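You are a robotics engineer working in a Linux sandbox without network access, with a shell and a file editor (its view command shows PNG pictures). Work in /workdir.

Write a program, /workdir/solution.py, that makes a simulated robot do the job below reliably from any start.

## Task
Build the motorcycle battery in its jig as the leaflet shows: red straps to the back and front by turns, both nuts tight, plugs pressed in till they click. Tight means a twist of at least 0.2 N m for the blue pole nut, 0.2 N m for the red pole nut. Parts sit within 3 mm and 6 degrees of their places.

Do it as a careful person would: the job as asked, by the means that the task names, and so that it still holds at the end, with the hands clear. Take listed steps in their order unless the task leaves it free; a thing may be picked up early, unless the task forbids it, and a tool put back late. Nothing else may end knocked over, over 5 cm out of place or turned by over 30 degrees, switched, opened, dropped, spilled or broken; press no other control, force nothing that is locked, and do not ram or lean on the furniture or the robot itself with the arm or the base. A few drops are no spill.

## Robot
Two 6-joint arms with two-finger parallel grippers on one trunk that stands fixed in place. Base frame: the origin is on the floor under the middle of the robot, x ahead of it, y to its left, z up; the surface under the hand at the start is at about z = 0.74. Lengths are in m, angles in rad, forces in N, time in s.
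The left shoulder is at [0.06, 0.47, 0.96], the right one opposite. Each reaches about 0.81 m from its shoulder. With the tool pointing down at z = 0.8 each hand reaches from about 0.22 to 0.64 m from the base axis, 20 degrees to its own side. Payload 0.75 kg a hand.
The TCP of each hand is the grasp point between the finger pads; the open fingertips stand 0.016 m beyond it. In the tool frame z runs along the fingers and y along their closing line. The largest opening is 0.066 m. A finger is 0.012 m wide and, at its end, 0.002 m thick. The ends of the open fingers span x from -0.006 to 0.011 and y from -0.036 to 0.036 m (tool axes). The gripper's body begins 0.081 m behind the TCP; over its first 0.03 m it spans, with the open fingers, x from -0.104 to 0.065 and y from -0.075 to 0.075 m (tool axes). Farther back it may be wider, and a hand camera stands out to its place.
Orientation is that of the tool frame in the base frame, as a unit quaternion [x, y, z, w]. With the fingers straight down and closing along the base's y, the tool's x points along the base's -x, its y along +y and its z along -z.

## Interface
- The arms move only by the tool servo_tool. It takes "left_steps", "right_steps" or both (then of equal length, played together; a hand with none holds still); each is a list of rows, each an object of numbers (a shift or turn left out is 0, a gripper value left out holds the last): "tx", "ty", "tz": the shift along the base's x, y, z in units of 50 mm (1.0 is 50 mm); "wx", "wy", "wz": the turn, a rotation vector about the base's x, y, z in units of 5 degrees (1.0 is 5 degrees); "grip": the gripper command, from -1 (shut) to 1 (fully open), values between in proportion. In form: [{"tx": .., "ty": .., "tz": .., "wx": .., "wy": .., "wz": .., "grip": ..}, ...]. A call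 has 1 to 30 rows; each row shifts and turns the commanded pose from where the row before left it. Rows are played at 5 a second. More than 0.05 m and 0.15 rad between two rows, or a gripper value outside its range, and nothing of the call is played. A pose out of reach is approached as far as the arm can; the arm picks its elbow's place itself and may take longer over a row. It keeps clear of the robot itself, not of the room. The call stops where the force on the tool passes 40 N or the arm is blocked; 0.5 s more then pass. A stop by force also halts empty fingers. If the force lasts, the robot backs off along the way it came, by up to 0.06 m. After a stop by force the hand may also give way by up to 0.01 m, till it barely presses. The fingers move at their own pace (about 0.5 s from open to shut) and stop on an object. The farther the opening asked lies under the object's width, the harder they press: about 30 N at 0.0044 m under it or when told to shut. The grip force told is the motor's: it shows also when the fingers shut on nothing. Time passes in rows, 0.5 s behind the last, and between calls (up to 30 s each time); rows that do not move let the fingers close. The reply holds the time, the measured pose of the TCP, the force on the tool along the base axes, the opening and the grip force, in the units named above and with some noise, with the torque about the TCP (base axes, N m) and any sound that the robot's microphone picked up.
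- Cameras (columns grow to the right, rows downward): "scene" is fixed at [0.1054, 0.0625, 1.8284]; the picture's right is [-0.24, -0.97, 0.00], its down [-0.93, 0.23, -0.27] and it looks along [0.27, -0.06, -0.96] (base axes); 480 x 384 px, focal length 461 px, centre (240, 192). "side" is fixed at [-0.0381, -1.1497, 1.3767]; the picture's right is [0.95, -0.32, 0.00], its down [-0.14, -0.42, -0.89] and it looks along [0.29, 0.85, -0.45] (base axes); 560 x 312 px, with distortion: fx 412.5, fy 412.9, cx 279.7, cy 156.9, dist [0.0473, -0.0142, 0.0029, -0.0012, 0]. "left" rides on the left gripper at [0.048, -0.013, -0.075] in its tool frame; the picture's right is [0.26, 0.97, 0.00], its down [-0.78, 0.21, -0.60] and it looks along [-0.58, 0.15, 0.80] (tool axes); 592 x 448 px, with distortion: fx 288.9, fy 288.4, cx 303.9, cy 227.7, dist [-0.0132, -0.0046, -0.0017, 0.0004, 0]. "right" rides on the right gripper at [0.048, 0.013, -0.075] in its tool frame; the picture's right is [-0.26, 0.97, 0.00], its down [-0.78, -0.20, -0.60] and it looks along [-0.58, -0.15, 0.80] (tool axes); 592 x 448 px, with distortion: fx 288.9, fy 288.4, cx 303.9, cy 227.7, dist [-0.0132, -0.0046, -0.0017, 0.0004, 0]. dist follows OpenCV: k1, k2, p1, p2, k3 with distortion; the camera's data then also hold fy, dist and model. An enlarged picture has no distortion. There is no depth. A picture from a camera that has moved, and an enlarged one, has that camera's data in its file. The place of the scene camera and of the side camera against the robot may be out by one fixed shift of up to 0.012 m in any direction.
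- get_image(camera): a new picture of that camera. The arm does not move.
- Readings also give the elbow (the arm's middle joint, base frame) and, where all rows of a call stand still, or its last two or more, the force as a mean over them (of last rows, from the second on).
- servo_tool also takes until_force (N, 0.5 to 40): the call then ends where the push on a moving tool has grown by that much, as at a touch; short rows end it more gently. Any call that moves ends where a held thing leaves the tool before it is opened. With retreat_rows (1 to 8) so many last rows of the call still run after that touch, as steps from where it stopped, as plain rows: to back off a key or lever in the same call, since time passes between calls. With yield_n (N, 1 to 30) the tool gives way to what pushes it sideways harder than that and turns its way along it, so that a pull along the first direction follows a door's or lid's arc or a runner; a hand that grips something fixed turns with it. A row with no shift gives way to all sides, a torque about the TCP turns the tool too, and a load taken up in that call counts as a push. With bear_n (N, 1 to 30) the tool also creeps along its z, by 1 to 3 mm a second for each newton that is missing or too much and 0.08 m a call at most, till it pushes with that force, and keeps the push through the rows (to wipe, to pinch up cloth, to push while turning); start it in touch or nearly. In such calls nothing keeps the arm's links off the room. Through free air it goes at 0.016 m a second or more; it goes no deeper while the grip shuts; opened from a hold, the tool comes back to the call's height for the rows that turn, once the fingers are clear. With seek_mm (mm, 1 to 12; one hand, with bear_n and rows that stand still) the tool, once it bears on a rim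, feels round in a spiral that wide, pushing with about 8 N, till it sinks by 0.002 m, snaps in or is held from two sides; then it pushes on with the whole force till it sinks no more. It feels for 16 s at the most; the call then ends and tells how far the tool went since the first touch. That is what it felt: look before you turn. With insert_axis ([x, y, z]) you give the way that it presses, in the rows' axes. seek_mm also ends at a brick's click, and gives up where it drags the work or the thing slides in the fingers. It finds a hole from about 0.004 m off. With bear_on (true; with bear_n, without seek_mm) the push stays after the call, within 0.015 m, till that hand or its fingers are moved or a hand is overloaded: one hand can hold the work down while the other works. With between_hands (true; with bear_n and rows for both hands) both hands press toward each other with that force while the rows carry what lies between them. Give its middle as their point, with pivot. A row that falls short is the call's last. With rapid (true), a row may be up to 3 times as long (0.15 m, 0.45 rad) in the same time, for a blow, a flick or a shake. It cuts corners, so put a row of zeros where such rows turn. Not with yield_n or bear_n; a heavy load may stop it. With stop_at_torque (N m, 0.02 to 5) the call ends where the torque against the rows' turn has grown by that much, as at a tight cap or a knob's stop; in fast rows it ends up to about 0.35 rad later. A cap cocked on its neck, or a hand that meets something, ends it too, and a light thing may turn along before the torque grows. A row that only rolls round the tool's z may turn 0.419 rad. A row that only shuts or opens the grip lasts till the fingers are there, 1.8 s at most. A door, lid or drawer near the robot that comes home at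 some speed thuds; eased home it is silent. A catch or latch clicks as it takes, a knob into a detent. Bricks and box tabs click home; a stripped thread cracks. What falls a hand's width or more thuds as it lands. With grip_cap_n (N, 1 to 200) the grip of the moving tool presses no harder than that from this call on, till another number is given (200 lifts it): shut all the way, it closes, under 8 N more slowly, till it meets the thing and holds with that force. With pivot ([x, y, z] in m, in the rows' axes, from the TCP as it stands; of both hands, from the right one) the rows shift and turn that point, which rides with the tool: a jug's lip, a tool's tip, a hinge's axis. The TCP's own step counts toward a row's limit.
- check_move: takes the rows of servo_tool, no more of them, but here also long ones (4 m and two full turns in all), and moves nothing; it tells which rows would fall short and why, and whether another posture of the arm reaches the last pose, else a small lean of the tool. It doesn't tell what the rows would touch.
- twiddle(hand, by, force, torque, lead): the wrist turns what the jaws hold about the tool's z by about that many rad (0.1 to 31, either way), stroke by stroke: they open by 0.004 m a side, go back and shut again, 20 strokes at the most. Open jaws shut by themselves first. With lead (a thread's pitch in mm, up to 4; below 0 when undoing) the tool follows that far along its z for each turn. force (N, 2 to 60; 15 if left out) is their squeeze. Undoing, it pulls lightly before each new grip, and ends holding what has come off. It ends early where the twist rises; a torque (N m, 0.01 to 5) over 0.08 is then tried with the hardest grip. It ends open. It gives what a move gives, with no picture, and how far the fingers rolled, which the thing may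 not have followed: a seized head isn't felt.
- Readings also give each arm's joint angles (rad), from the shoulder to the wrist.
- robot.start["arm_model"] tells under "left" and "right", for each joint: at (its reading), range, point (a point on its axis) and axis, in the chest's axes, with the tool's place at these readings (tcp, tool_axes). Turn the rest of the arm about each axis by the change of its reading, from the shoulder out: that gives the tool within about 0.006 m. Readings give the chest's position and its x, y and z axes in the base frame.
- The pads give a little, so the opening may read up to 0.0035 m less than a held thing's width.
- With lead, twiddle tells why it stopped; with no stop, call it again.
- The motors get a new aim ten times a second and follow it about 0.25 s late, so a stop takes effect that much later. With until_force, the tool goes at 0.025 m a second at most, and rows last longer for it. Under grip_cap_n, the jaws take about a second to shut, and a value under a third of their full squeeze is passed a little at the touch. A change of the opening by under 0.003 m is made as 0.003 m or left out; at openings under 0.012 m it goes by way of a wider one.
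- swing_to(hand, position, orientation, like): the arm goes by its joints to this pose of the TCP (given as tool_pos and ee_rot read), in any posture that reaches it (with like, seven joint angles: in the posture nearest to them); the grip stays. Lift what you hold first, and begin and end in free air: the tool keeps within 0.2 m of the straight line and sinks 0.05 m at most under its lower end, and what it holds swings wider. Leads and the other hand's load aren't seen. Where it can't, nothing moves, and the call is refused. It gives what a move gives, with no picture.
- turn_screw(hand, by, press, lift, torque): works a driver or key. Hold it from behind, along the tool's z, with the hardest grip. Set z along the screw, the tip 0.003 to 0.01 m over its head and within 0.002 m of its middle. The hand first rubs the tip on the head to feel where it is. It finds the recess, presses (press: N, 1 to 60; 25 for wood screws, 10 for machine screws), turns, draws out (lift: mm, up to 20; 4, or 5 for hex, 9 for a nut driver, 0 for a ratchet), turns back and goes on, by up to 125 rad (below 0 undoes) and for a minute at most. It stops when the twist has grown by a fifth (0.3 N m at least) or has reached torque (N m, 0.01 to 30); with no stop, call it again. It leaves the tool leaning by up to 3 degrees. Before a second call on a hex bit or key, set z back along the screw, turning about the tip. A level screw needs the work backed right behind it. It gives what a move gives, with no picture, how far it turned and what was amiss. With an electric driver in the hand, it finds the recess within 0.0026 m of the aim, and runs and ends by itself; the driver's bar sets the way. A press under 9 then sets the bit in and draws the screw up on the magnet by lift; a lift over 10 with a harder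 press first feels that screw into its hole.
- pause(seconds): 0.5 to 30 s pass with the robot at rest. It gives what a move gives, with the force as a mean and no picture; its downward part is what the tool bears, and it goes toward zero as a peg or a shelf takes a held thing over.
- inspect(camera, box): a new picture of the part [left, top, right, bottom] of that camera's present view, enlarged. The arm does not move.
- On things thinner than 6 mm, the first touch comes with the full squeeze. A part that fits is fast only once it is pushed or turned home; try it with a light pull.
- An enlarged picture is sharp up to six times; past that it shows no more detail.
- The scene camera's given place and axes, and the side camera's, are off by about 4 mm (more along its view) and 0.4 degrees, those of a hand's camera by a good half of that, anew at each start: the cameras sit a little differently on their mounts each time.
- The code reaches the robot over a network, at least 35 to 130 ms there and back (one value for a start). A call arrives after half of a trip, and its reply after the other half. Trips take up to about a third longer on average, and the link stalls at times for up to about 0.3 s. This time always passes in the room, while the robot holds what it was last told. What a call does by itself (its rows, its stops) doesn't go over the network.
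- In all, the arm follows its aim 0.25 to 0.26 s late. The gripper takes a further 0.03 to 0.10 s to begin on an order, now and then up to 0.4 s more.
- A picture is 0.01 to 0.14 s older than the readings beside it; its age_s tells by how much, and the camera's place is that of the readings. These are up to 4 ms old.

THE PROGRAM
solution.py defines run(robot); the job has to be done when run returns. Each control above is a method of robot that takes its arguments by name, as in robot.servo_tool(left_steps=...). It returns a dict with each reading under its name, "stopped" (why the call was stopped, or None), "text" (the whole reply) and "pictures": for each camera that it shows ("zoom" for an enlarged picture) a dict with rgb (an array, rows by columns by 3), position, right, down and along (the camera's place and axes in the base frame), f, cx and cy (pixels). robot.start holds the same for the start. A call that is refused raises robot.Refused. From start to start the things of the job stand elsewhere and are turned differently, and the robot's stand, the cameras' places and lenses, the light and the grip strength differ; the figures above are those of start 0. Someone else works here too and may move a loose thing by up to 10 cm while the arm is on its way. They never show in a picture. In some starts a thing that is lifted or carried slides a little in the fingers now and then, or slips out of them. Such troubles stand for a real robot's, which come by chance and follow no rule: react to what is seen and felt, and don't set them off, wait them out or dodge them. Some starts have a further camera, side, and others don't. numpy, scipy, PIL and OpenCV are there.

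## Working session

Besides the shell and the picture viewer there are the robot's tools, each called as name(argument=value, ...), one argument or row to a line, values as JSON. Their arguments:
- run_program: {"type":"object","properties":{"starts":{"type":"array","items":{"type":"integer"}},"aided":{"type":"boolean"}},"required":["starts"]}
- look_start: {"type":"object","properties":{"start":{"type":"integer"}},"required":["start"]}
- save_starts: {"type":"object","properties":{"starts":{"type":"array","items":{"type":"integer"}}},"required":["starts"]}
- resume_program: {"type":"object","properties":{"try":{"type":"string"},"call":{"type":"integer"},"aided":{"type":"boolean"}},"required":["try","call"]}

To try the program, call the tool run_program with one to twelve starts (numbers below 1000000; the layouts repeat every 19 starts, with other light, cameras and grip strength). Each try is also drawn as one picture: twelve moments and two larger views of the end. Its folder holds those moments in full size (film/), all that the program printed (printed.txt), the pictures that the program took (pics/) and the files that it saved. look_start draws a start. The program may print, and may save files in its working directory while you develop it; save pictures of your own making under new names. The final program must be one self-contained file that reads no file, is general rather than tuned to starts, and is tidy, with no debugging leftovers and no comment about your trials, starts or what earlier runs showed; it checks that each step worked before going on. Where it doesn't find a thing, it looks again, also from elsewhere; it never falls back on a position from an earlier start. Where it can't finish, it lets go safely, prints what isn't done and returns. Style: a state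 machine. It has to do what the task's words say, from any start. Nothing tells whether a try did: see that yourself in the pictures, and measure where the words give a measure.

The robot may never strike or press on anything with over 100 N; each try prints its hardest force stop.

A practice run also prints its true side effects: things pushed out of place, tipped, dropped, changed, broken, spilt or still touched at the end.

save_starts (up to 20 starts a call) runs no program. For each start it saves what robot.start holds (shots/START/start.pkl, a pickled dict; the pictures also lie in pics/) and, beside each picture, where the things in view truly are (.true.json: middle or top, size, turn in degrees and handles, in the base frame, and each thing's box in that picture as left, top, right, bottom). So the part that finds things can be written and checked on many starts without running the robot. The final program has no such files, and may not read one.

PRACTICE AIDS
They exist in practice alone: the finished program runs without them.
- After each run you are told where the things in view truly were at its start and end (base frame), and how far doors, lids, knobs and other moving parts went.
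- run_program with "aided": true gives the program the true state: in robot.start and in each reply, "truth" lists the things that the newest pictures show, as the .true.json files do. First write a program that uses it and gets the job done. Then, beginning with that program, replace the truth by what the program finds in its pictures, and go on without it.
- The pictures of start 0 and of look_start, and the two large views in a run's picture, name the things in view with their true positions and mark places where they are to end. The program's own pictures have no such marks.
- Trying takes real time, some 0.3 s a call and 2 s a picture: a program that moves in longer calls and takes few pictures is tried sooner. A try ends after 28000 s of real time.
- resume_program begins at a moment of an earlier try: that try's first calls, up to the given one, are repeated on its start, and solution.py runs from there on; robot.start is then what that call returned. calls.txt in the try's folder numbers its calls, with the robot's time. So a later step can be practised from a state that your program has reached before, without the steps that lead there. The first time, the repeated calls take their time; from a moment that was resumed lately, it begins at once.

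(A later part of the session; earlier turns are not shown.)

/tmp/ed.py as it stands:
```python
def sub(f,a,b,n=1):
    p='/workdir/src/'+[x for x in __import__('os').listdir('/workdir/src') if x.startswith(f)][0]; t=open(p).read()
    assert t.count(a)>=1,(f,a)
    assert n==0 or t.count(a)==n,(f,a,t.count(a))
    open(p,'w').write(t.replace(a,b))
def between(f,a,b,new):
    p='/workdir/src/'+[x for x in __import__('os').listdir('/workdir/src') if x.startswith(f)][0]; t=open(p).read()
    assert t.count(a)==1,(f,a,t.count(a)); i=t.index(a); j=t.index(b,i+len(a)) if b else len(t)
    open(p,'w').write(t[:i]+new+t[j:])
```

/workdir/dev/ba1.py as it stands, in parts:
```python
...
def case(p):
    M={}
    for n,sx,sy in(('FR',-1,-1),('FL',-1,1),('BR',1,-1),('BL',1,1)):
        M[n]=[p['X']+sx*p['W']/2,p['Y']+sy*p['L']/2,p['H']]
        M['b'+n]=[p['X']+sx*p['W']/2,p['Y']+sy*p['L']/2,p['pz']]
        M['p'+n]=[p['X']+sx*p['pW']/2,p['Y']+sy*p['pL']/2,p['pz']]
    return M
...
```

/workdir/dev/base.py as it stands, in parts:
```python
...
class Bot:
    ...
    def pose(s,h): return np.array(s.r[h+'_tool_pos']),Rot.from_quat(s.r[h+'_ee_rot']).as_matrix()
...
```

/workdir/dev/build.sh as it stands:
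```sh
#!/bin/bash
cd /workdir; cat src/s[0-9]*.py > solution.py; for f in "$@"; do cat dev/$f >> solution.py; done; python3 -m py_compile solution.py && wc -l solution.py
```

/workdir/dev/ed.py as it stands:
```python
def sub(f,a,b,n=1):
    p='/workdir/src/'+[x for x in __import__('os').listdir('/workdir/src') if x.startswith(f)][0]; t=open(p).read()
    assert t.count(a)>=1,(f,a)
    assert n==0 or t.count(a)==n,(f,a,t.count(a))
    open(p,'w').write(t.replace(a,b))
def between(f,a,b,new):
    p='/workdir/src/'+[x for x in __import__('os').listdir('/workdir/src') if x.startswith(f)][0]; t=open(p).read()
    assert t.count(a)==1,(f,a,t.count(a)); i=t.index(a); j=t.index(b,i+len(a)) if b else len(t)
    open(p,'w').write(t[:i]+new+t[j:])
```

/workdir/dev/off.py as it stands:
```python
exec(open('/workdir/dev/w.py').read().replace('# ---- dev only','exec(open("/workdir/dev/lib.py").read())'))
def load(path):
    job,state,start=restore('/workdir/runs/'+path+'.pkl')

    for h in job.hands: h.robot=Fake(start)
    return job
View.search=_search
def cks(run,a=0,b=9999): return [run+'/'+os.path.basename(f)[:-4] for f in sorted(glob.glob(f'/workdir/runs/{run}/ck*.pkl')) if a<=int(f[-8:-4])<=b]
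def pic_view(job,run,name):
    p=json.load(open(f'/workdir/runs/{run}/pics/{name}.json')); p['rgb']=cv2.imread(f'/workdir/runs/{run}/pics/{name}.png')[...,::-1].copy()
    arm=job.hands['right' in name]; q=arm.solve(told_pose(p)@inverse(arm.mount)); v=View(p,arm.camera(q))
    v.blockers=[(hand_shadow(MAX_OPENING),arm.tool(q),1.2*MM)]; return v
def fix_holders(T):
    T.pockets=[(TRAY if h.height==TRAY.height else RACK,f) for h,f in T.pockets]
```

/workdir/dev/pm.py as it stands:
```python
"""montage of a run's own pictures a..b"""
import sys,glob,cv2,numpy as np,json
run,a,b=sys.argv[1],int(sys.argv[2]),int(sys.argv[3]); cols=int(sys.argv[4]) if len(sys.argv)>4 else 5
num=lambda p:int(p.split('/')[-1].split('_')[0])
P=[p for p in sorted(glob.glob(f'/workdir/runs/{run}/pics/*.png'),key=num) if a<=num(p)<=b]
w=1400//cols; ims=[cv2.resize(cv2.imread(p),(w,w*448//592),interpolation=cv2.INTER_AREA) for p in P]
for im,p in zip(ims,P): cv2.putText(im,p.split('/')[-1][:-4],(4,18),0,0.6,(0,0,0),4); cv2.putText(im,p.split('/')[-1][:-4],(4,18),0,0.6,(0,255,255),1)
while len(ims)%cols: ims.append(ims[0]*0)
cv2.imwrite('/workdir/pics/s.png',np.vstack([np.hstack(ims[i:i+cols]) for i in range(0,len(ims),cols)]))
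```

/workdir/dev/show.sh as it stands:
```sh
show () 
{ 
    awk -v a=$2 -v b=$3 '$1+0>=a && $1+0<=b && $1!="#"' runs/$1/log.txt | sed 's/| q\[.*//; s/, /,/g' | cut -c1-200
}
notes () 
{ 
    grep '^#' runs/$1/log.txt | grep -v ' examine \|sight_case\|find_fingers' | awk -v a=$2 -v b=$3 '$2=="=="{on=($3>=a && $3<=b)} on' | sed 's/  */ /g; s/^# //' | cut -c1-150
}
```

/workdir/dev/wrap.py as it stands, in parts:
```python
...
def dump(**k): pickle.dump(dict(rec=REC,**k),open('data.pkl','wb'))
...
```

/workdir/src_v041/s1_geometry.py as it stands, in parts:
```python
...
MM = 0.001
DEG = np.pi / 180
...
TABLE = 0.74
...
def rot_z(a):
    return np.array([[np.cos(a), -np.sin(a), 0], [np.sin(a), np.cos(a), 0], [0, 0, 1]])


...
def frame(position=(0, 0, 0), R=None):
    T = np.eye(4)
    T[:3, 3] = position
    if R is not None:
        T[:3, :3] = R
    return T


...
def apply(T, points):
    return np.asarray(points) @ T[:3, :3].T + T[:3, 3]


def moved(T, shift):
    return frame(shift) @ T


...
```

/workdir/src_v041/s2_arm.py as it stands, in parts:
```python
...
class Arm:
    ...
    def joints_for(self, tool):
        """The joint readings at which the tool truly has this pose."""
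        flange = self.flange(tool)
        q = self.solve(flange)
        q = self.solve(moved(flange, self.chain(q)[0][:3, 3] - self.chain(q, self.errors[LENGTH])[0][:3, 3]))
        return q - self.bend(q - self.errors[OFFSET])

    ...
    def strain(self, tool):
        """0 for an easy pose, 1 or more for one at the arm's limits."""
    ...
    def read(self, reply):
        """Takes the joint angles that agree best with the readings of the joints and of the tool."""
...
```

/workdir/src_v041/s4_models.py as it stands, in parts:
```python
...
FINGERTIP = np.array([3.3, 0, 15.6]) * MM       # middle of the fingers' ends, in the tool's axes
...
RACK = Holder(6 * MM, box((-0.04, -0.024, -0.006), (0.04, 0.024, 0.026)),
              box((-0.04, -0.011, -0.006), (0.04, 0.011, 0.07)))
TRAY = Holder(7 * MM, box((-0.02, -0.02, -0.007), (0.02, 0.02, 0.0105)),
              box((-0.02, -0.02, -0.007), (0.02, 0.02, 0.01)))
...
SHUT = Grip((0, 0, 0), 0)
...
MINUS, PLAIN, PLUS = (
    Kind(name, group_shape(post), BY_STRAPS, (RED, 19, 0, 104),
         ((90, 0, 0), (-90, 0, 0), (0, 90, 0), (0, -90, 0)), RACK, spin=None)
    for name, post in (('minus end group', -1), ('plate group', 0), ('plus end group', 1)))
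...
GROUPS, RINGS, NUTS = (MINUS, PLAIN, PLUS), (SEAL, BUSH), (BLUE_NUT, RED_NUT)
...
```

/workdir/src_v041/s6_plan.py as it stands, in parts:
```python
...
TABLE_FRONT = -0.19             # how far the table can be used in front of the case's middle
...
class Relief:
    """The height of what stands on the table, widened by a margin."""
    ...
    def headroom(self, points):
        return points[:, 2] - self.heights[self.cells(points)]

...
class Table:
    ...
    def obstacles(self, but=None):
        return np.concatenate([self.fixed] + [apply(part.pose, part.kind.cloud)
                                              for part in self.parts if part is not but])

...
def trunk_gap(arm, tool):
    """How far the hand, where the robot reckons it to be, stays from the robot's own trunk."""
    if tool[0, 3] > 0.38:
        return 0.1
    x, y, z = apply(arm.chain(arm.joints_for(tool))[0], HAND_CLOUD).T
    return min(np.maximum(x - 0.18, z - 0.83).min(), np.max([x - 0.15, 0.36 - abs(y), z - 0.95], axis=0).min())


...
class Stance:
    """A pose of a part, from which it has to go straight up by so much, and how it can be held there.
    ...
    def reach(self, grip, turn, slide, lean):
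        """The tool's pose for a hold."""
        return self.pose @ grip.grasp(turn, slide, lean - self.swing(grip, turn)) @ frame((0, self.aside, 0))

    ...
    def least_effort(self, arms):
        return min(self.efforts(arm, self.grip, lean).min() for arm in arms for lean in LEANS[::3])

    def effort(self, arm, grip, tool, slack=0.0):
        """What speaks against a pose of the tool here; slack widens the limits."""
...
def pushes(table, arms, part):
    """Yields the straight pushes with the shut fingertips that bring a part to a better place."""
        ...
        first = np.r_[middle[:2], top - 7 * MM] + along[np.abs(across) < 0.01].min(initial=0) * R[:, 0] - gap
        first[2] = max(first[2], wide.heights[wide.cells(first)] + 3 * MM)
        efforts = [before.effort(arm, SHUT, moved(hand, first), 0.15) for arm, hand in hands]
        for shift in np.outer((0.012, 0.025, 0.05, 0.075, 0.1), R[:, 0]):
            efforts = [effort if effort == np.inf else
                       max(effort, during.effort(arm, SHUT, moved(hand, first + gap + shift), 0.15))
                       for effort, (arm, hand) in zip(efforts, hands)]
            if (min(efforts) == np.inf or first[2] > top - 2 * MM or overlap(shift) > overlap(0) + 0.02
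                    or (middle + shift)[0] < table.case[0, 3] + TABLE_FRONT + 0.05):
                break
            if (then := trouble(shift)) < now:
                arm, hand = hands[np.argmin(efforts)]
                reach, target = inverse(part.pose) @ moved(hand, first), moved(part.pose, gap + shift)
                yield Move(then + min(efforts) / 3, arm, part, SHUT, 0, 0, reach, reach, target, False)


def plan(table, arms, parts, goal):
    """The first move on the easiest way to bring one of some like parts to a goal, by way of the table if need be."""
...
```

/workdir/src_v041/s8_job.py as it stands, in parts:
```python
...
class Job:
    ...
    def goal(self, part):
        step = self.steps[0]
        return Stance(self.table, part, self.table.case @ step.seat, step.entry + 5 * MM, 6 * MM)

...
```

```bash
cd /workdir; source dev/show.sh; show 043_start79 160 186 | cut -c1-170; notes 043_start79 156 173; echo; show 034_start50 214 224 | cut -c1-170; echo; notes 043_start91 282 297;  show 043_start91 286 298 | cut -c1-170
```

```text
161 322 l  4x[1.0,-1.1,-20.6,-0.1,-0.2,-0.1] | [264.6,444.3,778.1] F[0.5,-0.3,1.6] T-0.01 o62.2 |  
162 323 l  2x[10.5,-0.6,4.6,-0.1,-2.0,-0.3] | [266.9,443.9,778.5] F[-0.4,-0.2,-1.0] T0.01 o62.2 |  
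163 324 l  2x[-9.8,2.8,-12.3,0.4,1.8,0.7] | [265.8,447.0,771.2] F[-0.2,-0.3,0.7] T-0.02 o62.2 |  
164 325 l  2x[10.4,-2.9,5.2,-0.3,-1.9,-0.1] | [268.3,445.8,771.5] F[-0.6,0.0,-2.6] T-0.04 o62.2 |  
165 326 l until_f=6 4x[-10.3,0.8,-17.0,0.3,1.9,0.2] | [265.1,445.2,759.4] F[0.8,0.1,1.0] T-0.03 o62.2 |  
166 327 l  2x[11.1,0.3,5.4,-0.2,-1.7,0.3] | [267.7,444.8,760.5] F[-0.4,-1.0,-1.9] T0.01 o62.2 |  
167 329 l grip_ca=5 g-1.00 | [269.2,444.6,760.7] F[-0.7,0.8,0.4] T0.01 o51.4 |  
168 331 l  12x[32.9,-97.7,94.8,-1.1,2.1,-1.1] | [284.2,402.0,841.7] F[0.2,-0.5,-1.5] T0.03 o34.4 | stopped in row 8: the held thing left the tool 
169 332 l  g0.68 | [284.4,402.1,841.8] F[-0.3,-0.4,0.4] T-0.02 o55.1 |  
170 334 l  5x[2.2,-2.1,39.8,-0.6,-0.8,-0.5] | [283.5,400.4,877.4] F[-0.1,0.4,-1.5] T-0.02 o55.1 |  
174 342 l  3x[-2.3,-1.3,61.6,-0.5,0.0,-0.8] | [283.3,399.3,938.6] F[-1.2,-0.8,-1.9] T-0.01 o55.1 |  
175 343 l  g0.87 | [283.2,399.1,939.9] F[-0.6,0.6,-1.3] T0.02 o61.4 |  
176 344 l  5x[-24.1,38.1,-4.5,0.5,0.8,1.7] | [264.1,434.3,938.8] F[1.1,-0.2,0.4] T0.02 o61.4 |  
177 346 l  8x[-1.3,6.4,-141.4,1.5,1.3,1.9] | [260.7,442.8,799.7] F[0.0,-0.1,1.2] T-0.04 o61.4 |  
179 348 l  4x[1.1,-0.7,-20.9,0.0,-0.4,0.3] | [262.1,442.2,779.4] F[0.7,0.2,0.9] T0.01 o61.4 |  
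180 349 l  2x[10.3,-0.7,5.6,-0.1,-2.2,-0.3] | [264.1,441.8,779.4] F[-0.8,1.0,0.2] T0.02 o61.4 |  
181 350 l  2x[-2.0,1.0,-11.4,0.3,1.1,-0.2] | [264.2,442.3,771.1] F[-1.4,0.3,1.6] T0.01 o61.4 |  
182 351 l until_f=6 4x[0.8,1.7,-12.0,0.1,-0.1,0.5] | [266.1,444.3,760.1] F[-1.0,1.0,1.7] T-0.02 o61.4 |  
183 353 l grip_ca=5 g-1.00 | [268.0,444.6,759.8] F[-0.3,1.3,1.7] T-0.04 o51.4 |  
184 356 l  12x[41.7,-96.5,100.3,-1.1,1.1,-1.2] | [308.9,349.8,858.1] F[-1.3,0.7,1.1] T0.0 o51.4 |  
185 357 l  4x[1.3,-0.7,17.1,-0.5,-1.1,-0.2] | [308.1,349.4,868.3] F[0.2,0.2,-4.5] T0.0 o51.4 |  
186 358 l grip_ca=200 g-1.00 | [308.6,349.2,870.1] F[1.1,-1.1,-4.0] T0.03 o51.1 |  
== 156 CHOOSE minus end group in cell 1 319s cpu 84 216MB
move left lean 0 cost 2.7 True tilt 89 [0.3101 0.3369 0.7485] [0.465 0.089 0.7503]
== 156 PICK minus end group in cell 1 319s cpu 84 216MB
073 pick minus end group 0.61 45 [ 1.2 -0.9 0. -0.3 -0.2 0. ] true [0.28, 0.411, 0.749] tilt 90 off [ 4. -10. -1.]
074 pick minus end group 0.62 46 [ 1.2 -0.9 0.2 -0.8 0.2 0.1] true [0.28, 0.411, 0.749] tilt 90 off [ 4. -10. -1.]
reach_down True [ 0.4 -0.7 -0.3]
raised Lost()
== 168 LOST minus end group in cell 1 329s cpu 85 216MB
SETBACK the part slipped from the fingers
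lost f75 [-0.185 0.378 0.009] tilt 90
== 171 SURVEY minus end group in cell 1 330s cpu 85 216MB
missing {}
== 173 CHOOSE minus end group in cell 1 346s cpu 91 216MB
move left lean 0 cost 2.5 True tilt 89 [0.3127 0.3354 0.7489] [0.465 0.089 0.7503]
== 173 PICK minus end group in cell 1 346s cpu 91 216MB
078 pick minus end group 0.62 46 [ 1.2 0.2 -0.1 -0.4 -0.3 -0.1] true [0.28, 0.41, 0.749] tilt 90 off [ 4. -11. -1.]
079 pick minus end group 0.62 47 [ 1.1 0.2 0.2 -0.5 -0.6 -0.1] true [0.28, 0.41, 0.749] tilt 90 off [ 4. -11. -1.]
reach_down True [ 0.3 1.1 -1.2]
080 inspect_hold minus end group 0.22 -17 [-0.9 3.2 0.6 0.9 -0.1 0.1] true [0.311, 0.35, 0.823] tilt 3 off [ 4. -10. 6.]
081 inspect_hold minus end group 0.51 47 [-0.6 0.6 -6.2 -2.6 -0.6 -0.3] true [0.311, 0.35, 0.823] tilt 3 off [ 4. -9. -1.]

215 535 l  5x[-1.6,-1.1,-27.9,-0.5,-3.4,-0.1] | [225.1,214.0,779.0] F[0.9,-0.5,0.8] T0.01 o61.9 |  
216 536 l  2x[4.8,-9.0,8.3,-1.8,-1.0,-0.0] | [225.6,212.5,779.4] F[0.0,0.7,-1.6] T-0.01 o61.9 |  
217 537 l  2x[-4.7,8.5,-15.8,1.6,0.9,0.0] | [223.9,213.3,771.9] F[0.4,-0.4,1.5] T0.01 o61.9 |  
218 538 l  2x[4.3,-4.5,1.9,-0.8,-0.4,0.4] | [224.7,213.7,771.0] F[-1.1,1.3,1.7] T0.0 o61.9 |  
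219 540 l  2x[2.5,-4.4,6.5,-1.2,-0.7,-0.0] | [226.2,212.4,772.1] F[0.3,0.2,-1.5] T0.01 o61.9 |  
220 541 l until_f=6 4x[-2.1,3.1,-18.0,1.0,0.7,-0.2] | [226.4,211.1,759.8] F[-0.3,0.3,0.8] T0.02 o61.9 |  
221 543 l grip_ca=5 g-1.00 | [226.4,211.4,759.3] F[-0.6,0.9,0.1] T0.0 o51.4 |  
222 546 l  12x[98.8,1.6,95.7,0.1,0.3,0.4] | [323.2,213.8,851.7] F[-0.7,1.0,0.4] T0.0 o35.7 | stopped in row 12: the held thing left the tool 
223 547 l  g0.68 | [323.3,213.8,851.7] F[0.0,-0.1,-0.1] T-0.02 o55.6 |  
224 549 l  5x[1.2,-1.5,41.1,-0.7,-0.6,0.1] | [323.2,214.7,885.4] F[-0.2,0.2,-1.8] T-0.01 o55.6 |  

== 282 CHOOSE plate group in cell 2 536s cpu 121 233MB
move left lean 0 cost 10.1 False tilt 90 [0.4828 0.2054 0.7482] [0.284 0.108 0.74 ]
== 282 PICK plate group in cell 2 542s cpu 123 233MB
104 pick plate group 0.66 59 [ 4.5 -0.5 -1. -0.2 -0.8 -0.1] true [0.535, 0.189, 0.749] tilt 90 off [ 5. 3. -1.]
105 pick plate group 0.67 60 [ 4.6 -0.5 -1.1 -0.2 -1. -0.1] true [0.535, 0.189, 0.749] tilt 90 off [ 5. 3. -1.]
reach_down True [-0.6 -1. -1.6]
raised Lost()
== 296 LOST plate group in cell 2 554s cpu 124 233MB
SETBACK the fingers slipped off
lost f106 [0.119 0.246 0.009] tilt 90
286 585 l  8x[3.3,1.4,-149.1,2.1,4.3,0.4] | [573.1,174.9,796.8] F[0.3,0.3,0.9] T0.0 o63.0 |  
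288 587 l  4x[2.2,2.1,-25.8,0.3,-0.2,0.3] | [574.9,177.7,769.9] F[0.0,-0.5,1.2] T0.02 o63.0 |  
289 588 l  2x[2.5,-5.8,11.2,-0.6,-1.0,-0.3] | [576.3,175.5,769.9] F[4.6,-2.1,0.2] T-0.02 o63.0 |  
290 589 l  2x[0.8,-0.5,6.8,-0.1,-0.2,-0.0] | [576.0,175.6,774.2] F[0.3,-0.2,-0.4] T-0.02 o63.0 |  
291 590 l  2x[-1.7,-0.0,-4.1,-0.3,-0.1,-0.2] | [574.4,175.6,766.7] F[6.5,-4.4,0.2] T0.02 o63.0 |  
292 591 l  2x[6.7,0.1,8.4,-0.7,-1.2,0.3] | [577.1,175.2,769.4] F[-0.8,-0.6,-1.3] T-0.02 o63.0 |  
293 592 l until_f=6 3x[-7.0,0.8,-26.4,1.0,1.4,-0.1] | [577.0,174.9,765.2] F[4.7,-1.5,-0.3] T0.0 o63.0 | stopped in row 2: force 
294 593 l until_f=7 2x[0.2,-0.1,-9.1,0.1,0.2,0.2] | [577.8,173.6,764.6] F[-5.4,2.1,0.5] T0.01 o63.0 |  
295 594 l until_f=6 3x[-2.2,3.2,-7.3,0.3,0.7,-0.0] | [576.5,174.1,759.6] F[1.1,-0.5,0.6] T-0.02 o63.0 |  
296 597 l grip_ca=5 g-1.00 | [575.4,176.2,757.9] F[-1.1,0.0,1.4] T0.0 o49.8 | stopped in row 1: the held thing left the tool 
297 598 l  g0.78 | [575.7,176.6,757.7] F[3.0,-1.5,-0.5] T0.02 o58.8 |  
```

```bash
cd /workdir; cat dev/lib.py | head -30; ls runs/043_start79/ck* | tail -8; ls runs/043_start91/ck* | tail -8; cat > dev/t1.py <<'E'
exec(open('/workdir/dev/off.py').read())
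for ck in sys.argv[1:]:
    job=load(ck); T=job.table; fix_holders(T)
    part=[p for p in T.parts if p.kind is job.steps[0].kind and not p.fitted][0]
    print(ck,'case',T.case[:3,3],'foot',part.pose[:3,3],'up',part.pose[:3,2],'x',part.pose[:3,0])
    st=Stance(T,part,part.pose); g=st.grip
    for arm in job.hands:
        print(arm.name,'least',st.least_effort([arm]))
        for lean in (-30,-15,0,15,30,45,60):
            for turn,slide in g.holds:
                tool=st.reach(g,turn,slide,lean*DEG)
                print('  ',lean,round(turn/DEG),'slant %.0f'%(np.arccos(-tool[2,2])/DEG),'strain %.2f'%arm.strain(tool),'trunk %.3f'%trunk_gap(arm,tool),'eff %.1f'%st.effort(arm,g,tool),np.round(tool[:3,3],3),np.round(arm.joints_for(tool),2))
E
python3 dev/t1.py $(python3 - <<'E'
import glob,os
for r in('043_start79','043_start91'): print(r+'/'+os.path.basename(sorted(glob.glob(f'runs/{r}/ck*'))[-1])[:-4])
E
)
```

```text
"""dev: loads the sources into this namespace"""
import glob,pickle,json,sys,time,os
for _f in sorted(glob.glob('/workdir/src/s[0-9]*.py')): exec(compile(open(_f).read(),_f,'exec'))
np.set_printoptions(precision=4,suppress=True,linewidth=200)
class Fake:
    def __init__(s,start): s.start=start
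def start_of(n): return pickle.load(open(f'/workdir/shots/{n}/start.pkl','rb'))
def draw(view,shape,pose,im=None,colour=(255,0,255),k=1):
    if im is None:
        im=np.uint8(view.image*255)
        if k!=1: im=cv2.resize(im,None,fx=k,fy=k,interpolation=cv2.INTER_CUBIC)
    rows=shape.rows[view.showing(shape,pose)]
    for p in view.pixels(apply(pose,rows[:,:3])): cv2.circle(im,tuple(np.int32(np.round(((p+.5)*k-.5)*16))),16,colour,-1,cv2.LINE_AA,4)
    return im
def sheet(tiles,n,path):
    H=max(t.shape[0] for t in tiles); W=max(t.shape[1] for t in tiles)
    tiles=[np.pad(t,((0,H-t.shape[0]),(0,W-t.shape[1]),(0,0))) for t in tiles]
    while len(tiles)%n: tiles.append(tiles[0]*0)
    cv2.imwrite(path,np.vstack([np.hstack(tiles[i:i+n]) for i in range(0,len(tiles),n)])[...,::-1])
def refine(build,p,free,items,reaches=(6,4,3,2,2),sig=0.003,quiet=False):
    "items: [view,pose,expected,covariance]; poses are updated in place"
    p=dict(p); p0=dict(p)
    for reach in reaches:
        sh=build(p); Hs=np.eye(len(free))/sig**2; gs=Hs@np.array([p0[k]-p[k] for k in free]); keep=[]; tot=[]
        alts=[build({**p,k:p[k]+1e-5}) for k in free]
        for it in items:
            v,T,T0,C=it[:4]; ok=v.showing(sh,T); E=sh.rows[ok]
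            if len(E)<10: keep.append(None); continue
            u,n=v.normals(E,T); d,w=v.match(u,n,E[:,9].astype(int),reach); J=v.jacobian(E,T,n)
            Jp=np.array([((a.rows[ok,:3]-E[:,:3])*J[:,:3]).sum(1)/1e-5 for a in alts]).T
runs/043_start79/ck0335.pkl
runs/043_start79/ck0352.pkl
runs/043_start79/ck0363.pkl
runs/043_start79/ck0368.pkl
runs/043_start79/ck0378.pkl
runs/043_start79/ck0381.pkl
runs/043_start79/ck0384.pkl
runs/043_start79/ck0393.pkl
runs/043_start91/ck0324.pkl
runs/043_start91/ck0336.pkl
runs/043_start91/ck0346.pkl
runs/043_start91/ck0352.pkl
runs/043_start91/ck0355.pkl
runs/043_start91/ck0360.pkl
runs/043_start91/ck0363.pkl
runs/043_start91/ck0367.pkl
043_start79/ck0393 case [0.4652 0.0315 0.7399] foot [0.3059 0.2354 0.7488] up [-0.9915  0.1297 -0.0015] x [0.1297 0.9915 0.0012]
left least inf
   -30 90 slant 30 strain 9.00 trunk -0.050 eff inf [0.196 0.25  0.757] [ 1.38  0.31  2.67 -1.52  0.51 -0.38]
   -30 -90 slant 30 strain 0.00 trunk 0.018 eff 1.4 [0.217 0.247 0.757] [0.71 0.5  2.15 0.41 0.98 0.27]
   -15 90 slant 15 strain 0.86 trunk -0.026 eff inf [0.198 0.249 0.758] [ 1.15  0.23  2.6  -0.85  0.29 -1.28]
   -15 -90 slant 15 strain 0.00 trunk 0.012 eff 1.9 [0.213 0.248 0.759] [0.81 0.35 2.32 0.32 0.7  0.42]
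   0 90 slant 0 strain 0.44 trunk -0.013 eff inf [0.202 0.249 0.76 ] [ 0.96  0.25  2.48  0.08  0.42 -2.36]
   0 -90 slant 0 strain 0.40 trunk -0.006 eff inf [0.209 0.248 0.76 ] [0.95 0.25 2.47 0.06 0.43 0.79]
   15 90 slant 15 strain 0.36 trunk 0.006 eff inf [0.206 0.248 0.76 ] [ 0.82  0.34  2.34  0.34  0.7  -2.73]
   15 -90 slant 15 strain 0.82 trunk -0.020 eff inf [0.205 0.249 0.76 ] [ 1.14  0.23  2.59 -0.83  0.3   1.82]
   30 90 slant 30 strain 0.78 trunk 0.017 eff 1.9 [0.211 0.248 0.76 ] [ 0.71  0.48  2.17  0.42  0.98 -2.87]
   30 -90 slant 30 strain 0.34 trunk -0.042 eff inf [0.201 0.249 0.76 ] [ 1.36  0.3   2.66 -1.5   0.51  2.71]
   45 90 slant 45 strain 0.97 trunk 0.023 eff 3.5 [0.216 0.247 0.759] [ 0.64  0.64  1.99  0.46  1.25 -2.94]
   45 -90 slant 45 strain 9.00 trunk -0.068 eff inf [0.199 0.249 0.759] [ 1.58  0.47  2.67 -1.6   0.8   3.07]
   60 90 slant 60 strain 1.07 trunk 0.030 eff inf [0.22  0.247 0.757] [ 0.6   0.82  1.82  0.49  1.51 -2.97]
   60 -90 slant 60 strain 1.20 trunk -0.086 eff inf [0.197 0.25  0.757] [ 1.76  0.69  2.61 -1.51  1.06 -3.02]
right least inf
   -30 90 slant 30 strain 9.00 trunk -0.047 eff inf [0.196 0.25  0.757] [ 1.52  1.32  0.39 -0.54  1.52 -1.43]
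   -30 -90 slant 30 strain 9.00 trunk -0.033 eff inf [0.217 0.247 0.757] [1.23 1.32 0.39 0.51 1.59 1.31]
   -15 90 slant 15 strain 9.00 trunk -0.036 eff inf [0.198 0.249 0.758] [ 1.45  1.29  0.39 -0.28  1.5  -1.53]
   -15 -90 slant 15 strain 9.00 trunk -0.026 eff inf [0.213 0.248 0.759] [1.3  1.29 0.39 0.25 1.53 1.39]
   0 90 slant 0 strain 9.00 trunk -0.029 eff inf [0.202 0.249 0.76 ] [ 1.38  1.28  0.39 -0.01  1.5  -1.64]
   0 -90 slant 0 strain 9.00 trunk -0.029 eff inf [0.209 0.248 0.76 ] [ 1.37  1.28  0.39 -0.01  1.5   1.49]
   15 90 slant 15 strain 9.00 trunk -0.028 eff inf [0.206 0.248 0.76 ] [ 1.3   1.29  0.39  0.25  1.53 -1.74]
   15 -90 slant 15 strain 9.00 trunk -0.032 eff inf [0.205 0.249 0.76 ] [ 1.45  1.29  0.39 -0.27  1.5   1.6 ]
   30 90 slant 30 strain 9.00 trunk -0.031 eff inf [0.211 0.248 0.76 ] [ 1.24  1.32  0.39  0.5   1.58 -1.82]
   30 -90 slant 30 strain 9.00 trunk -0.038 eff inf [0.201 0.249 0.76 ] [ 1.52  1.32  0.39 -0.53  1.52  1.7 ]
   45 90 slant 45 strain 9.00 trunk -0.040 eff inf [0.216 0.247 0.759] [ 1.18  1.36  0.39  0.75  1.66 -1.89]
   45 -90 slant 45 strain 9.00 trunk -0.057 eff inf [0.199 0.249 0.759] [ 1.57  1.36  0.39 -0.79  1.57  1.79]
   60 90 slant 60 strain 9.00 trunk -0.048 eff inf [0.22  0.247 0.757] [ 1.13  1.41  0.39  0.98  1.74 -1.94]
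   60 -90 slant 60 strain 9.00 trunk -0.073 eff inf [0.197 0.25  0.757] [ 1.62  1.42  0.39 -1.03  1.64  1.86]
043_start91/ck0367 case [ 0.4141 -0.0565  0.7399] foot [0.3038 0.0304 0.7482] up [-0.8888 -0.4583 -0.0035] x [ 0.4583 -0.8888 -0.0077]
left least inf
   -30 90 slant 30 strain 0.00 trunk 0.015 eff 1.8 [ 0.224 -0.011  0.756] [1.06 0.85 1.38 0.64 1.   1.21]
   -30 -90 slant 30 strain 0.00 trunk -0.049 eff inf [ 0.205 -0.021  0.756] [ 1.48  0.98  1.11 -0.47  1.28 -0.96]
   -15 90 slant 15 strain 0.00 trunk -0.001 eff inf [ 0.22  -0.013  0.758] [1.17 0.81 1.37 0.34 0.94 1.5 ]
   -15 -90 slant 15 strain 0.00 trunk -0.033 eff inf [ 0.207 -0.019  0.758] [ 1.39  0.88  1.23 -0.25  1.1  -1.12]
   0 90 slant 0 strain 0.00 trunk -0.019 eff inf [ 0.217 -0.015  0.759] [1.28 0.81 1.33 0.02 0.98 1.79]
   0 -90 slant 0 strain 0.00 trunk -0.019 eff inf [ 0.211 -0.018  0.759] [ 1.28  0.82  1.32  0.03  0.98 -1.35]
   15 90 slant 15 strain 0.00 trunk -0.029 eff inf [ 0.213 -0.016  0.759] [ 1.38  0.87  1.24 -0.26  1.1   2.02]
   15 -90 slant 15 strain 0.00 trunk -0.006 eff inf [ 0.215 -0.016  0.759] [ 1.17  0.81  1.37  0.35  0.94 -1.64]
   30 90 slant 30 strain 0.00 trunk -0.043 eff inf [ 0.21  -0.018  0.759] [ 1.47  0.97  1.12 -0.48  1.28  2.18]
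   30 -90 slant 30 strain 0.00 trunk 0.013 eff 2.1 [ 0.219 -0.013  0.759] [ 1.07  0.84  1.38  0.65  1.   -1.92]
   45 90 slant 45 strain 0.25 trunk -0.071 eff inf [ 0.208 -0.019  0.758] [ 1.55  1.11  0.95 -0.67  1.49  2.25]
   45 -90 slant 45 strain 0.00 trunk 0.021 eff 2.1 [ 0.223 -0.011  0.758] [ 0.98  0.93  1.35  0.9   1.14 -2.14]
   60 90 slant 60 strain 1.81 trunk -0.087 eff inf [ 0.206 -0.02   0.756] [ 1.6   1.29  0.73 -0.85  1.71  2.24]
   60 -90 slant 60 strain 0.00 trunk 0.026 eff inf [ 0.227 -0.009  0.756] [ 0.9   1.04  1.27  1.09  1.32 -2.28]
right least inf
   -30 90 slant 30 strain 0.16 trunk 0.016 eff 1.7 [ 0.224 -0.011  0.756] [1.11 1.03 1.   0.32 1.53 0.57]
   -30 -90 slant 30 strain 0.14 trunk -0.052 eff inf [ 0.205 -0.021  0.756] [ 1.45  0.62  1.89 -0.96  0.51 -1.33]
   -15 90 slant 15 strain 0.00 trunk 0.002 eff inf [ 0.22  -0.013  0.758] [1.17 0.84 1.3  0.19 1.18 0.62]
   -15 -90 slant 15 strain 0.00 trunk -0.029 eff inf [ 0.207 -0.019  0.758] [ 1.35  0.63  1.75 -0.34  0.6  -1.99]
   0 90 slant 0 strain 0.00 trunk -0.014 eff inf [ 0.217 -0.015  0.759] [1.25 0.71 1.54 0.02 0.87 0.78]
   0 -90 slant 0 strain 0.00 trunk -0.019 eff inf [ 0.211 -0.018  0.759] [ 1.26  0.7   1.57  0.01  0.85 -2.35]
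   15 90 slant 15 strain 0.00 trunk -0.026 eff inf [ 0.213 -0.016  0.759] [ 1.34  0.63  1.73 -0.32  0.61  1.13]
   15 -90 slant 15 strain 0.00 trunk -0.004 eff inf [ 0.215 -0.016  0.759] [ 1.18  0.82  1.33  0.19  1.17 -2.52]
   30 90 slant 30 strain 0.14 trunk -0.042 eff inf [ 0.21  -0.018  0.759] [ 1.43  0.61  1.87 -0.93  0.51  1.77]
   30 -90 slant 30 strain 0.06 trunk 0.013 eff 2.1 [ 0.219 -0.013  0.759] [ 1.12  1.    1.04  0.32  1.51 -2.57]
   45 90 slant 45 strain 0.31 trunk -0.068 eff inf [ 0.208 -0.019  0.758] [ 1.53  0.66  1.96 -1.49  0.64  2.38]
   45 -90 slant 45 strain 1.66 trunk 0.018 eff inf [ 0.223 -0.011  0.758] [ 1.07  1.27  0.61  0.45  1.9  -2.53]
   60 90 slant 60 strain 0.76 trunk -0.085 eff inf [ 0.206 -0.02   0.756] [ 1.61  0.77  1.98 -1.75  0.91  2.71]
   60 -90 slant 60 strain 9.00 trunk 0.009 eff inf [ 0.227 -0.009  0.756] [ 1.04  1.44  0.4   0.61  2.16 -2.46]
```

```bash
cd /workdir; python3 - <<'E'
exec(open('dev/ed.py').read())
sub('s6','''                    or (middle + shift)[0] < table.case[0, 3] + TABLE_FRONT + 0.05):''','''                    or (middle + shift)[0] < min(table.case[0, 3] + TABLE_FRONT + 0.05, middle[0] - MM)):''')
E
cat > dev/t2.py <<'E'
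exec(open('/workdir/dev/off.py').read())
for ck in sys.argv[1:]:
    job=load(ck); T=job.table; fix_holders(T)
    part=[p for p in T.parts if p.kind is job.steps[0].kind and not p.fitted][0]
    t=time.time(); M=sorted(pushes(T,job.hands,part),key=lambda m:m.cost); print(ck,len(M),'%.0f s'%(time.time()-t),'up',part.pose[:3,2])
    for m in M[:6]:
        tool=part.pose@m.reach
        print('  %.1f'%m.cost,m.arm.name,'tip',np.round(apply(tool,FINGERTIP),3),'z',np.round(tool[:3,2],2),'shift',np.round((m.target-part.pose)[:3,3],3))
E
python3 dev/t2.py 043_start79/ck0393 043_start91/ck0367
```

```text
043_start79/ck0393 19 54 s up [-0.9915  0.1297 -0.0015]
  7.2 left tip [0.225 0.296 0.751] z [-0.31  0.1  -0.95] shift [ 0.057 -0.099  0.   ]
  8.2 left tip [0.225 0.296 0.751] z [-0.31  0.1  -0.95] shift [ 0.044 -0.077  0.   ]
  9.7 left tip [0.19  0.28  0.751] z [-0.52 -0.29 -0.8 ] shift [ 0.099 -0.057  0.   ]
  10.2 left tip [0.225 0.296 0.751] z [-0.31  0.1  -0.95] shift [ 0.032 -0.055  0.   ]
  10.7 left tip [0.19  0.28  0.751] z [-0.52 -0.29 -0.8 ] shift [ 0.077 -0.045  0.   ]
  11.2 left tip [0.19  0.28  0.751] z [-0.52 -0.29 -0.8 ] shift [ 0.055 -0.032  0.   ]
043_start91/ck0367 18 67 s up [-0.8888 -0.4583 -0.0035]
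  2.5 right tip [0.208 0.037 0.75 ] z [-0.31 -0.1  -0.95] shift [ 0.055 -0.032  0.   ]
  3.0 right tip [ 0.212 -0.02   0.75 ] z [-0.31 -0.1  -0.95] shift [0.055 0.032 0.   ]
  3.4 left tip [ 0.212 -0.02   0.75 ] z [-0.3 -0.3 -0.9] shift [0.077 0.044 0.   ]
  4.2 left tip [ 0.212 -0.02   0.75 ] z [-0.3 -0.3 -0.9] shift [0.099 0.057 0.   ]
  4.2 left tip [0.236 0.048 0.75 ] z [-0.1  -0.1  -0.99] shift [ 0.044 -0.077  0.   ]
  4.6 right tip [0.236 0.048 0.75 ] z [-0.1  -0.1  -0.99] shift [ 0.057 -0.099  0.   ]
```

```bash
cd /workdir; cat > dev/mc.py <<'E'
exec(open('/workdir/dev/off.py').read())
seed,secs=int(sys.argv[1]),float(sys.argv[2]); names=sys.argv[3].split(','); rnd=np.random.default_rng(seed); t0=time.time()
runs=[os.path.basename(d) for d in glob.glob('/workdir/runs/040*')+glob.glob('/workdir/runs/038*')]
while time.time()-t0<secs:
    run=rnd.choice(runs); want=rnd.choice(names)
    L=[l.split() for l in open(f'/workdir/runs/{run}/log.txt') if l.startswith('# ==') and ' CHOOSE ' in l and want in l]
    if not L: continue
    ck='%s/ck%04d'%(run,int(L[rnd.integers(len(L))][2])); job=load(ck); T=job.table; fix_holders(T); kind=job.steps[0].kind
    like=[p for p in T.parts if p.kind is kind and not p.fitted]
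    if not like: continue
    part=like[0]; T.parts=[p for p in T.parts if p not in like[1:]]; part.supplied=False
    rel=Relief(T.obstacles(part),0)
    for _ in range(200):
        rest=kind.rests[rnd.choice([1,2,1,2,1,2,3,4]) if kind in GROUPS else rnd.integers(len(kind.rests))]
        y=rnd.uniform(-0.15,0.4) if kind in GROUPS else rnd.uniform(-0.35,0.2)
        xy=T.case[:2,3]+(rnd.uniform(-0.23,-0.04 if kind in GROUPS else 0.1),y)
        pose=frame((*xy,TABLE),rot_z(rnd.uniform(0,7)))@rest; c=apply(pose,kind.cloud)
        if rel.headroom(c).min()>-MM and c[:,0].min()>0.185: break
    part.pose=pose; t=time.time(); ev=[]
    for k in range(4):
        m=plan(T,job.hands,[part],job.goal(part))
        if m.arm is None: ev.append('NOWAY'); break
        if m.grip is SHUT:
            s=(m.target-part.pose)[:3,3]; part.pose=moved(part.pose,s*(1-0.014/np.linalg.norm(s))); ev.append('push%s'%np.round(s[:2]*1000).astype(int).tolist())
        else: ev.append('ok%s'%('' if m.last else ' r')); break
    print(ck,kind.name,'case',np.round(T.case[:2,3],2),'at',np.round(apply(pose,kind.middle)[:2],3),'up',np.round(pose[:3,2],2),'xz %.0f'%pose[2,0],' '.join(ev),'%.0fs'%(time.time()-t),flush=True)
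    if 'NOWAY' in ev or not ev[-1].startswith('ok'): pickle.dump((ck,pose),open('/workdir/pics/mc_%d_%d.pkl'%(seed,time.time()-t0),'wb'))
E
export OMP_NUM_THREADS=1 OPENBLAS_NUM_THREADS=1; (timeout 570 python3 dev/mc.py 1 480 group > pics/mc1.txt 2>&1 &); timeout 570 python3 dev/mc.py 2 480 cover,seal,bush,nut,plug > pics/mc2.txt 2>&1; wc -l pics/mc?.txt; grep -h "push\|NOWAY\|Error" pics/mc1.txt pics/mc2.txt
```

```text
  27 pics/mc1.txt
  56 pics/mc2.txt
  83 total
040_start87/ck0171 plate group case [0.46 0.04] at [ 0.305 -0.038] up [ 0.99 -0.15  0.  ] xz 0 push[0, -26] ok r 88s
040_start87/ck0171 plate group case [0.46 0.04] at [0.282 0.301] up [-0.25  0.97  0.  ] xz 0 push[44, -77] ok 55s
038_start83/ck0189 plate group case [0.41 0.14] at [0.258 0.349] up [-0.21 -0.98  0.  ] xz 0 push[44, -77] ok 36s
040_start88/ck0192 plate group case [0.45 0.04] at [0.254 0.409] up [-0.42  0.91  0.  ] xz 0 push[57, -99] ok 33s
040_start88/ck0192 plate group case [0.45 0.04] at [0.277 0.28 ] up [-0.81  0.59  0.  ] xz 0 push[57, -99] ok r 81s
040_start88/ck0219 plus end group case [0.45 0.04] at [0.376 0.411] up [0.01 1.   0.  ] xz 1 push[0, 64] ok r 47s
038_start80/ck0100 minus end group case [0.46 0.19] at [0.303 0.3  ] up [ 0.92 -0.4   0.  ] xz 0 push[0, -114] ok 48s
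040_start88/ck0374 bush case [0.45 0.04] at [ 0.526 -0.043] up [ 0.43 -0.9   0.  ] xz -1 push[0, -89] ok 26s
```

```bash
cd /workdir; cat dev/r79.py; cat > dev/r43.py <<'E'
RESUME='/workdir/runs/043_start79/ck0363.pkl'
STOP=lambda job,state: job.steps and job.steps[0].kind is PLUS
_r=restore
def restore(path):
    job,state,start=_r(path); T=job.table; T.pockets=[(TRAY if h.height==TRAY.height else RACK,f) for h,f in T.pockets]; return job,state,start
E
dev/build.sh w.py r43.py; sed -n 361,365p runs/043_start79/calls.txt; grep -n "^36[0-4] " runs/043_start79/log.txt | cut -c1-80
```

```text
RESUME='/workdir/runs/038_start79/ck0422.pkl'
_restore=restore
def restore(path):
    job,state,start=_restore(path); T=job.table
    T.pockets=[(TRAY if h.height==TRAY.height else RACK,f) for h,f in T.pockets]
    job.steps=[s for s in leaflet_steps(-1) if s.kind is SEAL]+job.steps
    for p in [p for p in T.parts if p.kind is SEAL]: job.forget(p)
    return job,State.SURVEY,start
STOP=lambda job,state: job.steps[0].kind is BLUE_NUT
2442 solution.py
361 742.0 s servo_tool
362 743.6 s servo_tool
363 743.6 s inspect
364 774.6 s servo_tool
365 777.7 s servo_tool
462:360 741 l until_f=6 23x[-0.7, -3.0, -88.4, 0.1, -0.0, 0.6] | [458.9, 84.2, 8
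464:361 742 l  g0.68 | [458.2, 84.3, 872.4] F[-0.5, 0.2, 0.6] T0.0 o55.9 |  | q[
465:362 744 l  5x[0.9, -0.3, 57.2, -1.4, -1.9, -0.3] | [456.6, 85.0, 910.7] F[1.
471:364 775 l  2x[-1.1, 0.6, 37.5, -0.6, -0.6, -0.3] | [457.1, 84.0, 948.6] F[0.
```

resume_program(
  try="043_start79",
  call=363,
  aided=true,
)

```text
start 79: the program ran to its end; ended at 902 s after 62 calls; force stops 0; side effects: none; picture: runs/044_start79/film.png
truly, at the start (base frame, m): minus end group middle [0.44, 0.302, 0.816], turned -90.0 degrees; small plate group middle [0.44, 0.41, 0.8], turned -90.0 degrees; small plate group middle [0.44, 0.23, 0.8], turned -90.0 degrees; small plate group middle [0.44, 0.338, 0.8], turned -90.0 degrees; small plate group middle [0.44, 0.266, 0.8], turned -90.0 degrees; plus end group middle [0.44, 0.374, 0.816], turned 90.0 degrees; small battery cover middle [0.331, -0.038, 0.758], turned 67.0 degrees; post seal middle [0.47, -0.105, 0.744], turned 80.0 degrees; terminal bush middle [0.369, -0.448, 0.744], turned -120.0 degrees; post seal middle [0.565, 0.091, 0.744], turned 84.0 degrees; terminal bush middle [0.517, -0.203, 0.744], turned -9.0 degrees; blue pole nut middle [0.427, -0.217, 0.747], turned -124.0 degrees; red pole nut middle [0.507, -0.244, 0.747], turned -98.0 degrees; filler plug middle [0.344, -0.313, 0.759], turned -90.0 degrees; filler plug middle [0.38, -0.313, 0.759], turned -90.0 degrees; filler plug middle [0.416, -0.313, 0.759], turned -90.0 degrees
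truly, at the end (base frame, m): minus end group middle [0.459, 0.098, 0.822], turned -90.0 degrees; small plate group middle [0.46, 0.074, 0.806], turned 90.0 degrees; small plate group middle [0.458, 0.052, 0.806], turned -90.0 degrees; small plate group middle [0.458, 0.006, 0.806], turned -90.0 degrees; small plate group middle [0.46, 0.028, 0.806], turned 90.0 degrees; plus end group middle [0.44, 0.374, 0.816], turned 90.0 degrees; small battery cover middle [0.331, -0.038, 0.758], turned 67.0 degrees; post seal middle [0.47, -0.105, 0.744], turned 80.0 degrees; terminal bush middle [0.369, -0.448, 0.744], turned -120.0 degrees; terminal bush middle [0.517, -0.203, 0.744], turned -9.0 degrees; blue pole nut middle [0.427, -0.217, 0.747], turned -124.0 degrees; red pole nut middle [0.507, -0.244, 0.747], turned -98.0 degrees; filler plug middle [0.344, -0.313, 0.759], turned -90.0 degrees; filler plug middle [0.38, -0.313, 0.759], turned -90.0 degrees; filler plug middle [0.416, -0.313, 0.759], turned -90.0 degrees; filler plug middle [0.344, -0.347, 0.759], turned -90.0 degrees
{'SURVEY': 2, 'CHOOSE': 3, 'PUSH': 1, 'PICK': 2, 'SET_DOWN': 1, 'FIT': 1, 'CHECK': 1} 149 s
```

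```bash
cd /workdir; cp solution_v041.py solution.py; ls runs/042_start105/pics/*.png | sed 's/.*\///; s/.png//' | sort -n | tr '\n' ' ' | cut -c500-1500; python3 dev/pm.py 042_start105 300 440 7
```

```text
oom 118_zoom 119_zoom 122_left 125_right 126_scene 127_zoom 133_zoom 143_zoom 144_zoom 151_zoom 157_zoom 167_zoom 168_zoom 178_zoom 183_zoom 193_zoom 194_zoom 201_zoom 206_zoom 219_zoom 220_zoom 228_zoom 234_zoom 246_zoom 247_zoom 254_zoom 260_zoom 272_zoom 273_zoom 280_zoom 287_zoom 299_zoom 310_zoom 324_left 325_zoom 332_zoom 337_zoom 347_zoom 348_zoom 349_zoom 354_zoom 361_zoom 362_left 363_zoom 368_zoom 378_zoom 379_zoom 380_zoom 390_zoom 391_zoom 392_left 393_zoom 399_zoom 400_zoom 410_zoom 420_zoom 428_zoom 429_left 430_zoom 445_zoom 450_zoom 459_zoom 460_zoom 461_zoom 471_zoom 476_zoom 477_zoom 485_zoom 486_zoom 487_zoom 500_zoom 501_zoom 507_zoom 516_zoom 517_zoom 518_zoom 531_zoom 538_zoom 546_zoom 547_zoom 548_zoom 554_zoom 560_zoom 564_zoom 565_zoom 628_zoom 629_zoom 633_zoom 642_zoom 643_left 644_zoom 651_zoom 656_zoom 661_zoom 662_zoom 729_zoom 730_zoom 735_zoom 745_zoom 746_zoom 753_zoom 758_zoom 770_zoom 771_zoom 779_zoom 786_zoom 796_zoom 797_zoom 806_zoom 812_zoom 821_z
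```

View /workdir/pics/s.png

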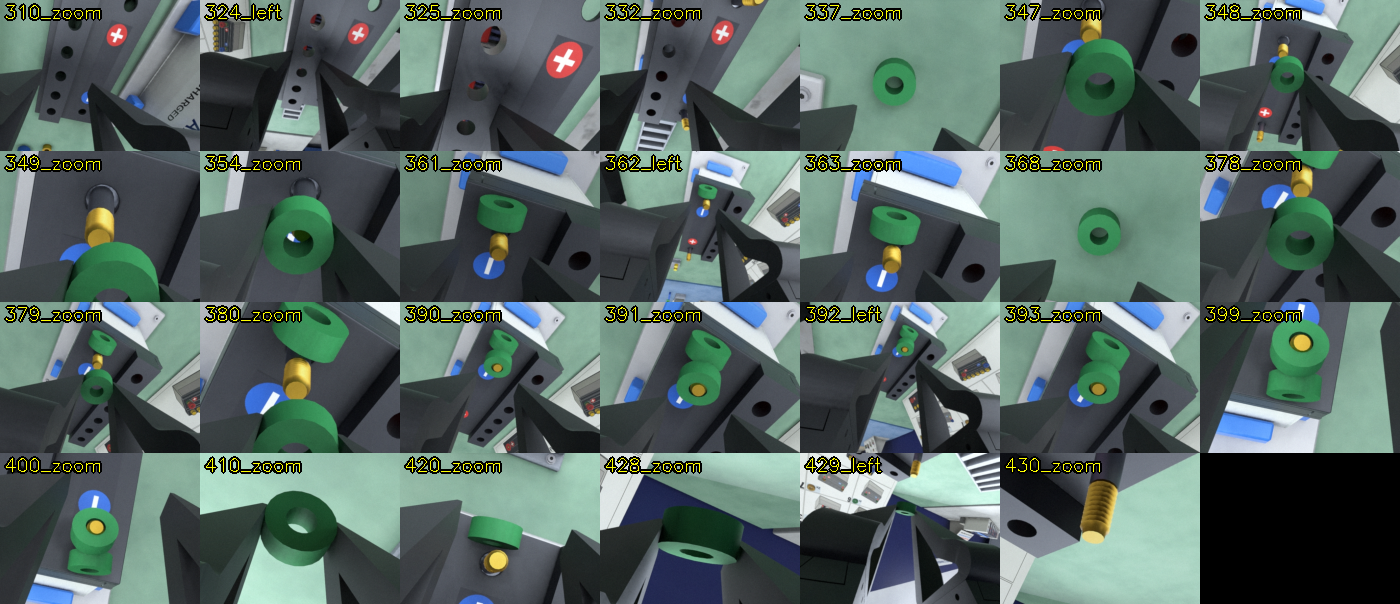

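```bash
cd /workdir; python3 dev/pm.py 042_start105 347 361 3; for n in 347 349 354 361; do cat runs/042_start105/pics/${n}_zoom.json; echo; done; awk '$1>=305 && $1<=340' runs/042_start105/calls.txt | tr '\n' ';'; grep -h -B1 -A4 "tap" runs/040_start85/log.txt | grep "^#" | grep -A3 -B1 "entry 2[67]" | head -20
```

```text
{"position": [0.3807, 0.2531, 1.0092], "right": [0.9613, 0.2662, -0.0707], "down": [0.2386, -0.6768, 0.6963], "along": [0.1375, -0.6863, -0.7142], "f": 992.2, "cx": 275.1, "cy": 413.4, "age_s": 0.045}
{"position": [0.3807, 0.2531, 1.0093], "right": [0.9613, 0.2662, -0.0709], "down": [0.2388, -0.6769, 0.6962], "along": [0.1373, -0.6862, -0.7143], "f": 1363.6, "cx": 302.7, "cy": 680.6, "age_s": 0.042}
{"position": [0.377, 0.2517, 0.9758], "right": [0.9588, 0.273, -0.0788], "down": [0.2486, -0.6718, 0.6978], "along": [0.1376, -0.6885, -0.712], "f": 992.2, "cx": 271.6, "cy": 413.4, "age_s": 0.045}
{"position": [0.3772, 0.2526, 0.9856], "right": [0.9563, 0.2793, -0.086], "down": [0.2582, -0.6698, 0.6962], "along": [0.1369, -0.6879, -0.7128], "f": 745.3, "cx": 264.6, "cy": 463.2, "age_s": 0.036}
305 572.6 s inspect;306 574.4 s servo_tool;307 575.4 s servo_tool;308 577.4 s servo_tool;309 579.0 s servo_tool;310 579.0 s inspect;311 580.4 s servo_tool;312 581.8 s servo_tool;313 583.3 s servo_tool;314 587.4 s servo_tool;315 588.3 s servo_tool;316 589.9 s servo_tool;317 589.9 s inspect;318 590.0 s get_image;319 591.2 s inspect;320 594.4 s servo_tool;321 595.3 s servo_tool;322 598.9 s servo_tool;323 601.0 s servo_tool;324 601.1 s inspect;325 602.6 s servo_tool;326 603.6 s servo_tool;327 605.1 s servo_tool;328 606.1 s servo_tool;329 609.6 s servo_tool;330 610.9 s servo_tool;331 612.3 s servo_tool;332 616.3 s servo_tool;333 616.3 s inspect;334 616.4 s inspect;335 616.5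 s inspect;336 618.4 s servo_tool;337 619.3 s servo_tool;338 622.1 s servo_tool;339 624.3 s servo_tool;340 626.0 s servo_tool;# push_home 0.2 False
# tap [-0.2 -1.1 16.2] aim [0. 0.] entry 26.5
# push_home -1.3 False
# tap [ 0.6 -2.3 25.2] aim [0. 0.] entry 26.5
# 112 inspect_hold seal 0.85 39 [-0.4 -0.2  0.4  0.   0.5 -0. ] true [0.44, 0.028, 0.906] tilt 2 off [ 2.  5. -2.]
# tap [ 0.9 -2.2 16.8] aim [0. 0.] entry 26.5
# push_home -1.1 False
# tap [-0.8 -0.2  6. ] aim [0. 0.] entry 18.5
# push_home 1.0 False
```

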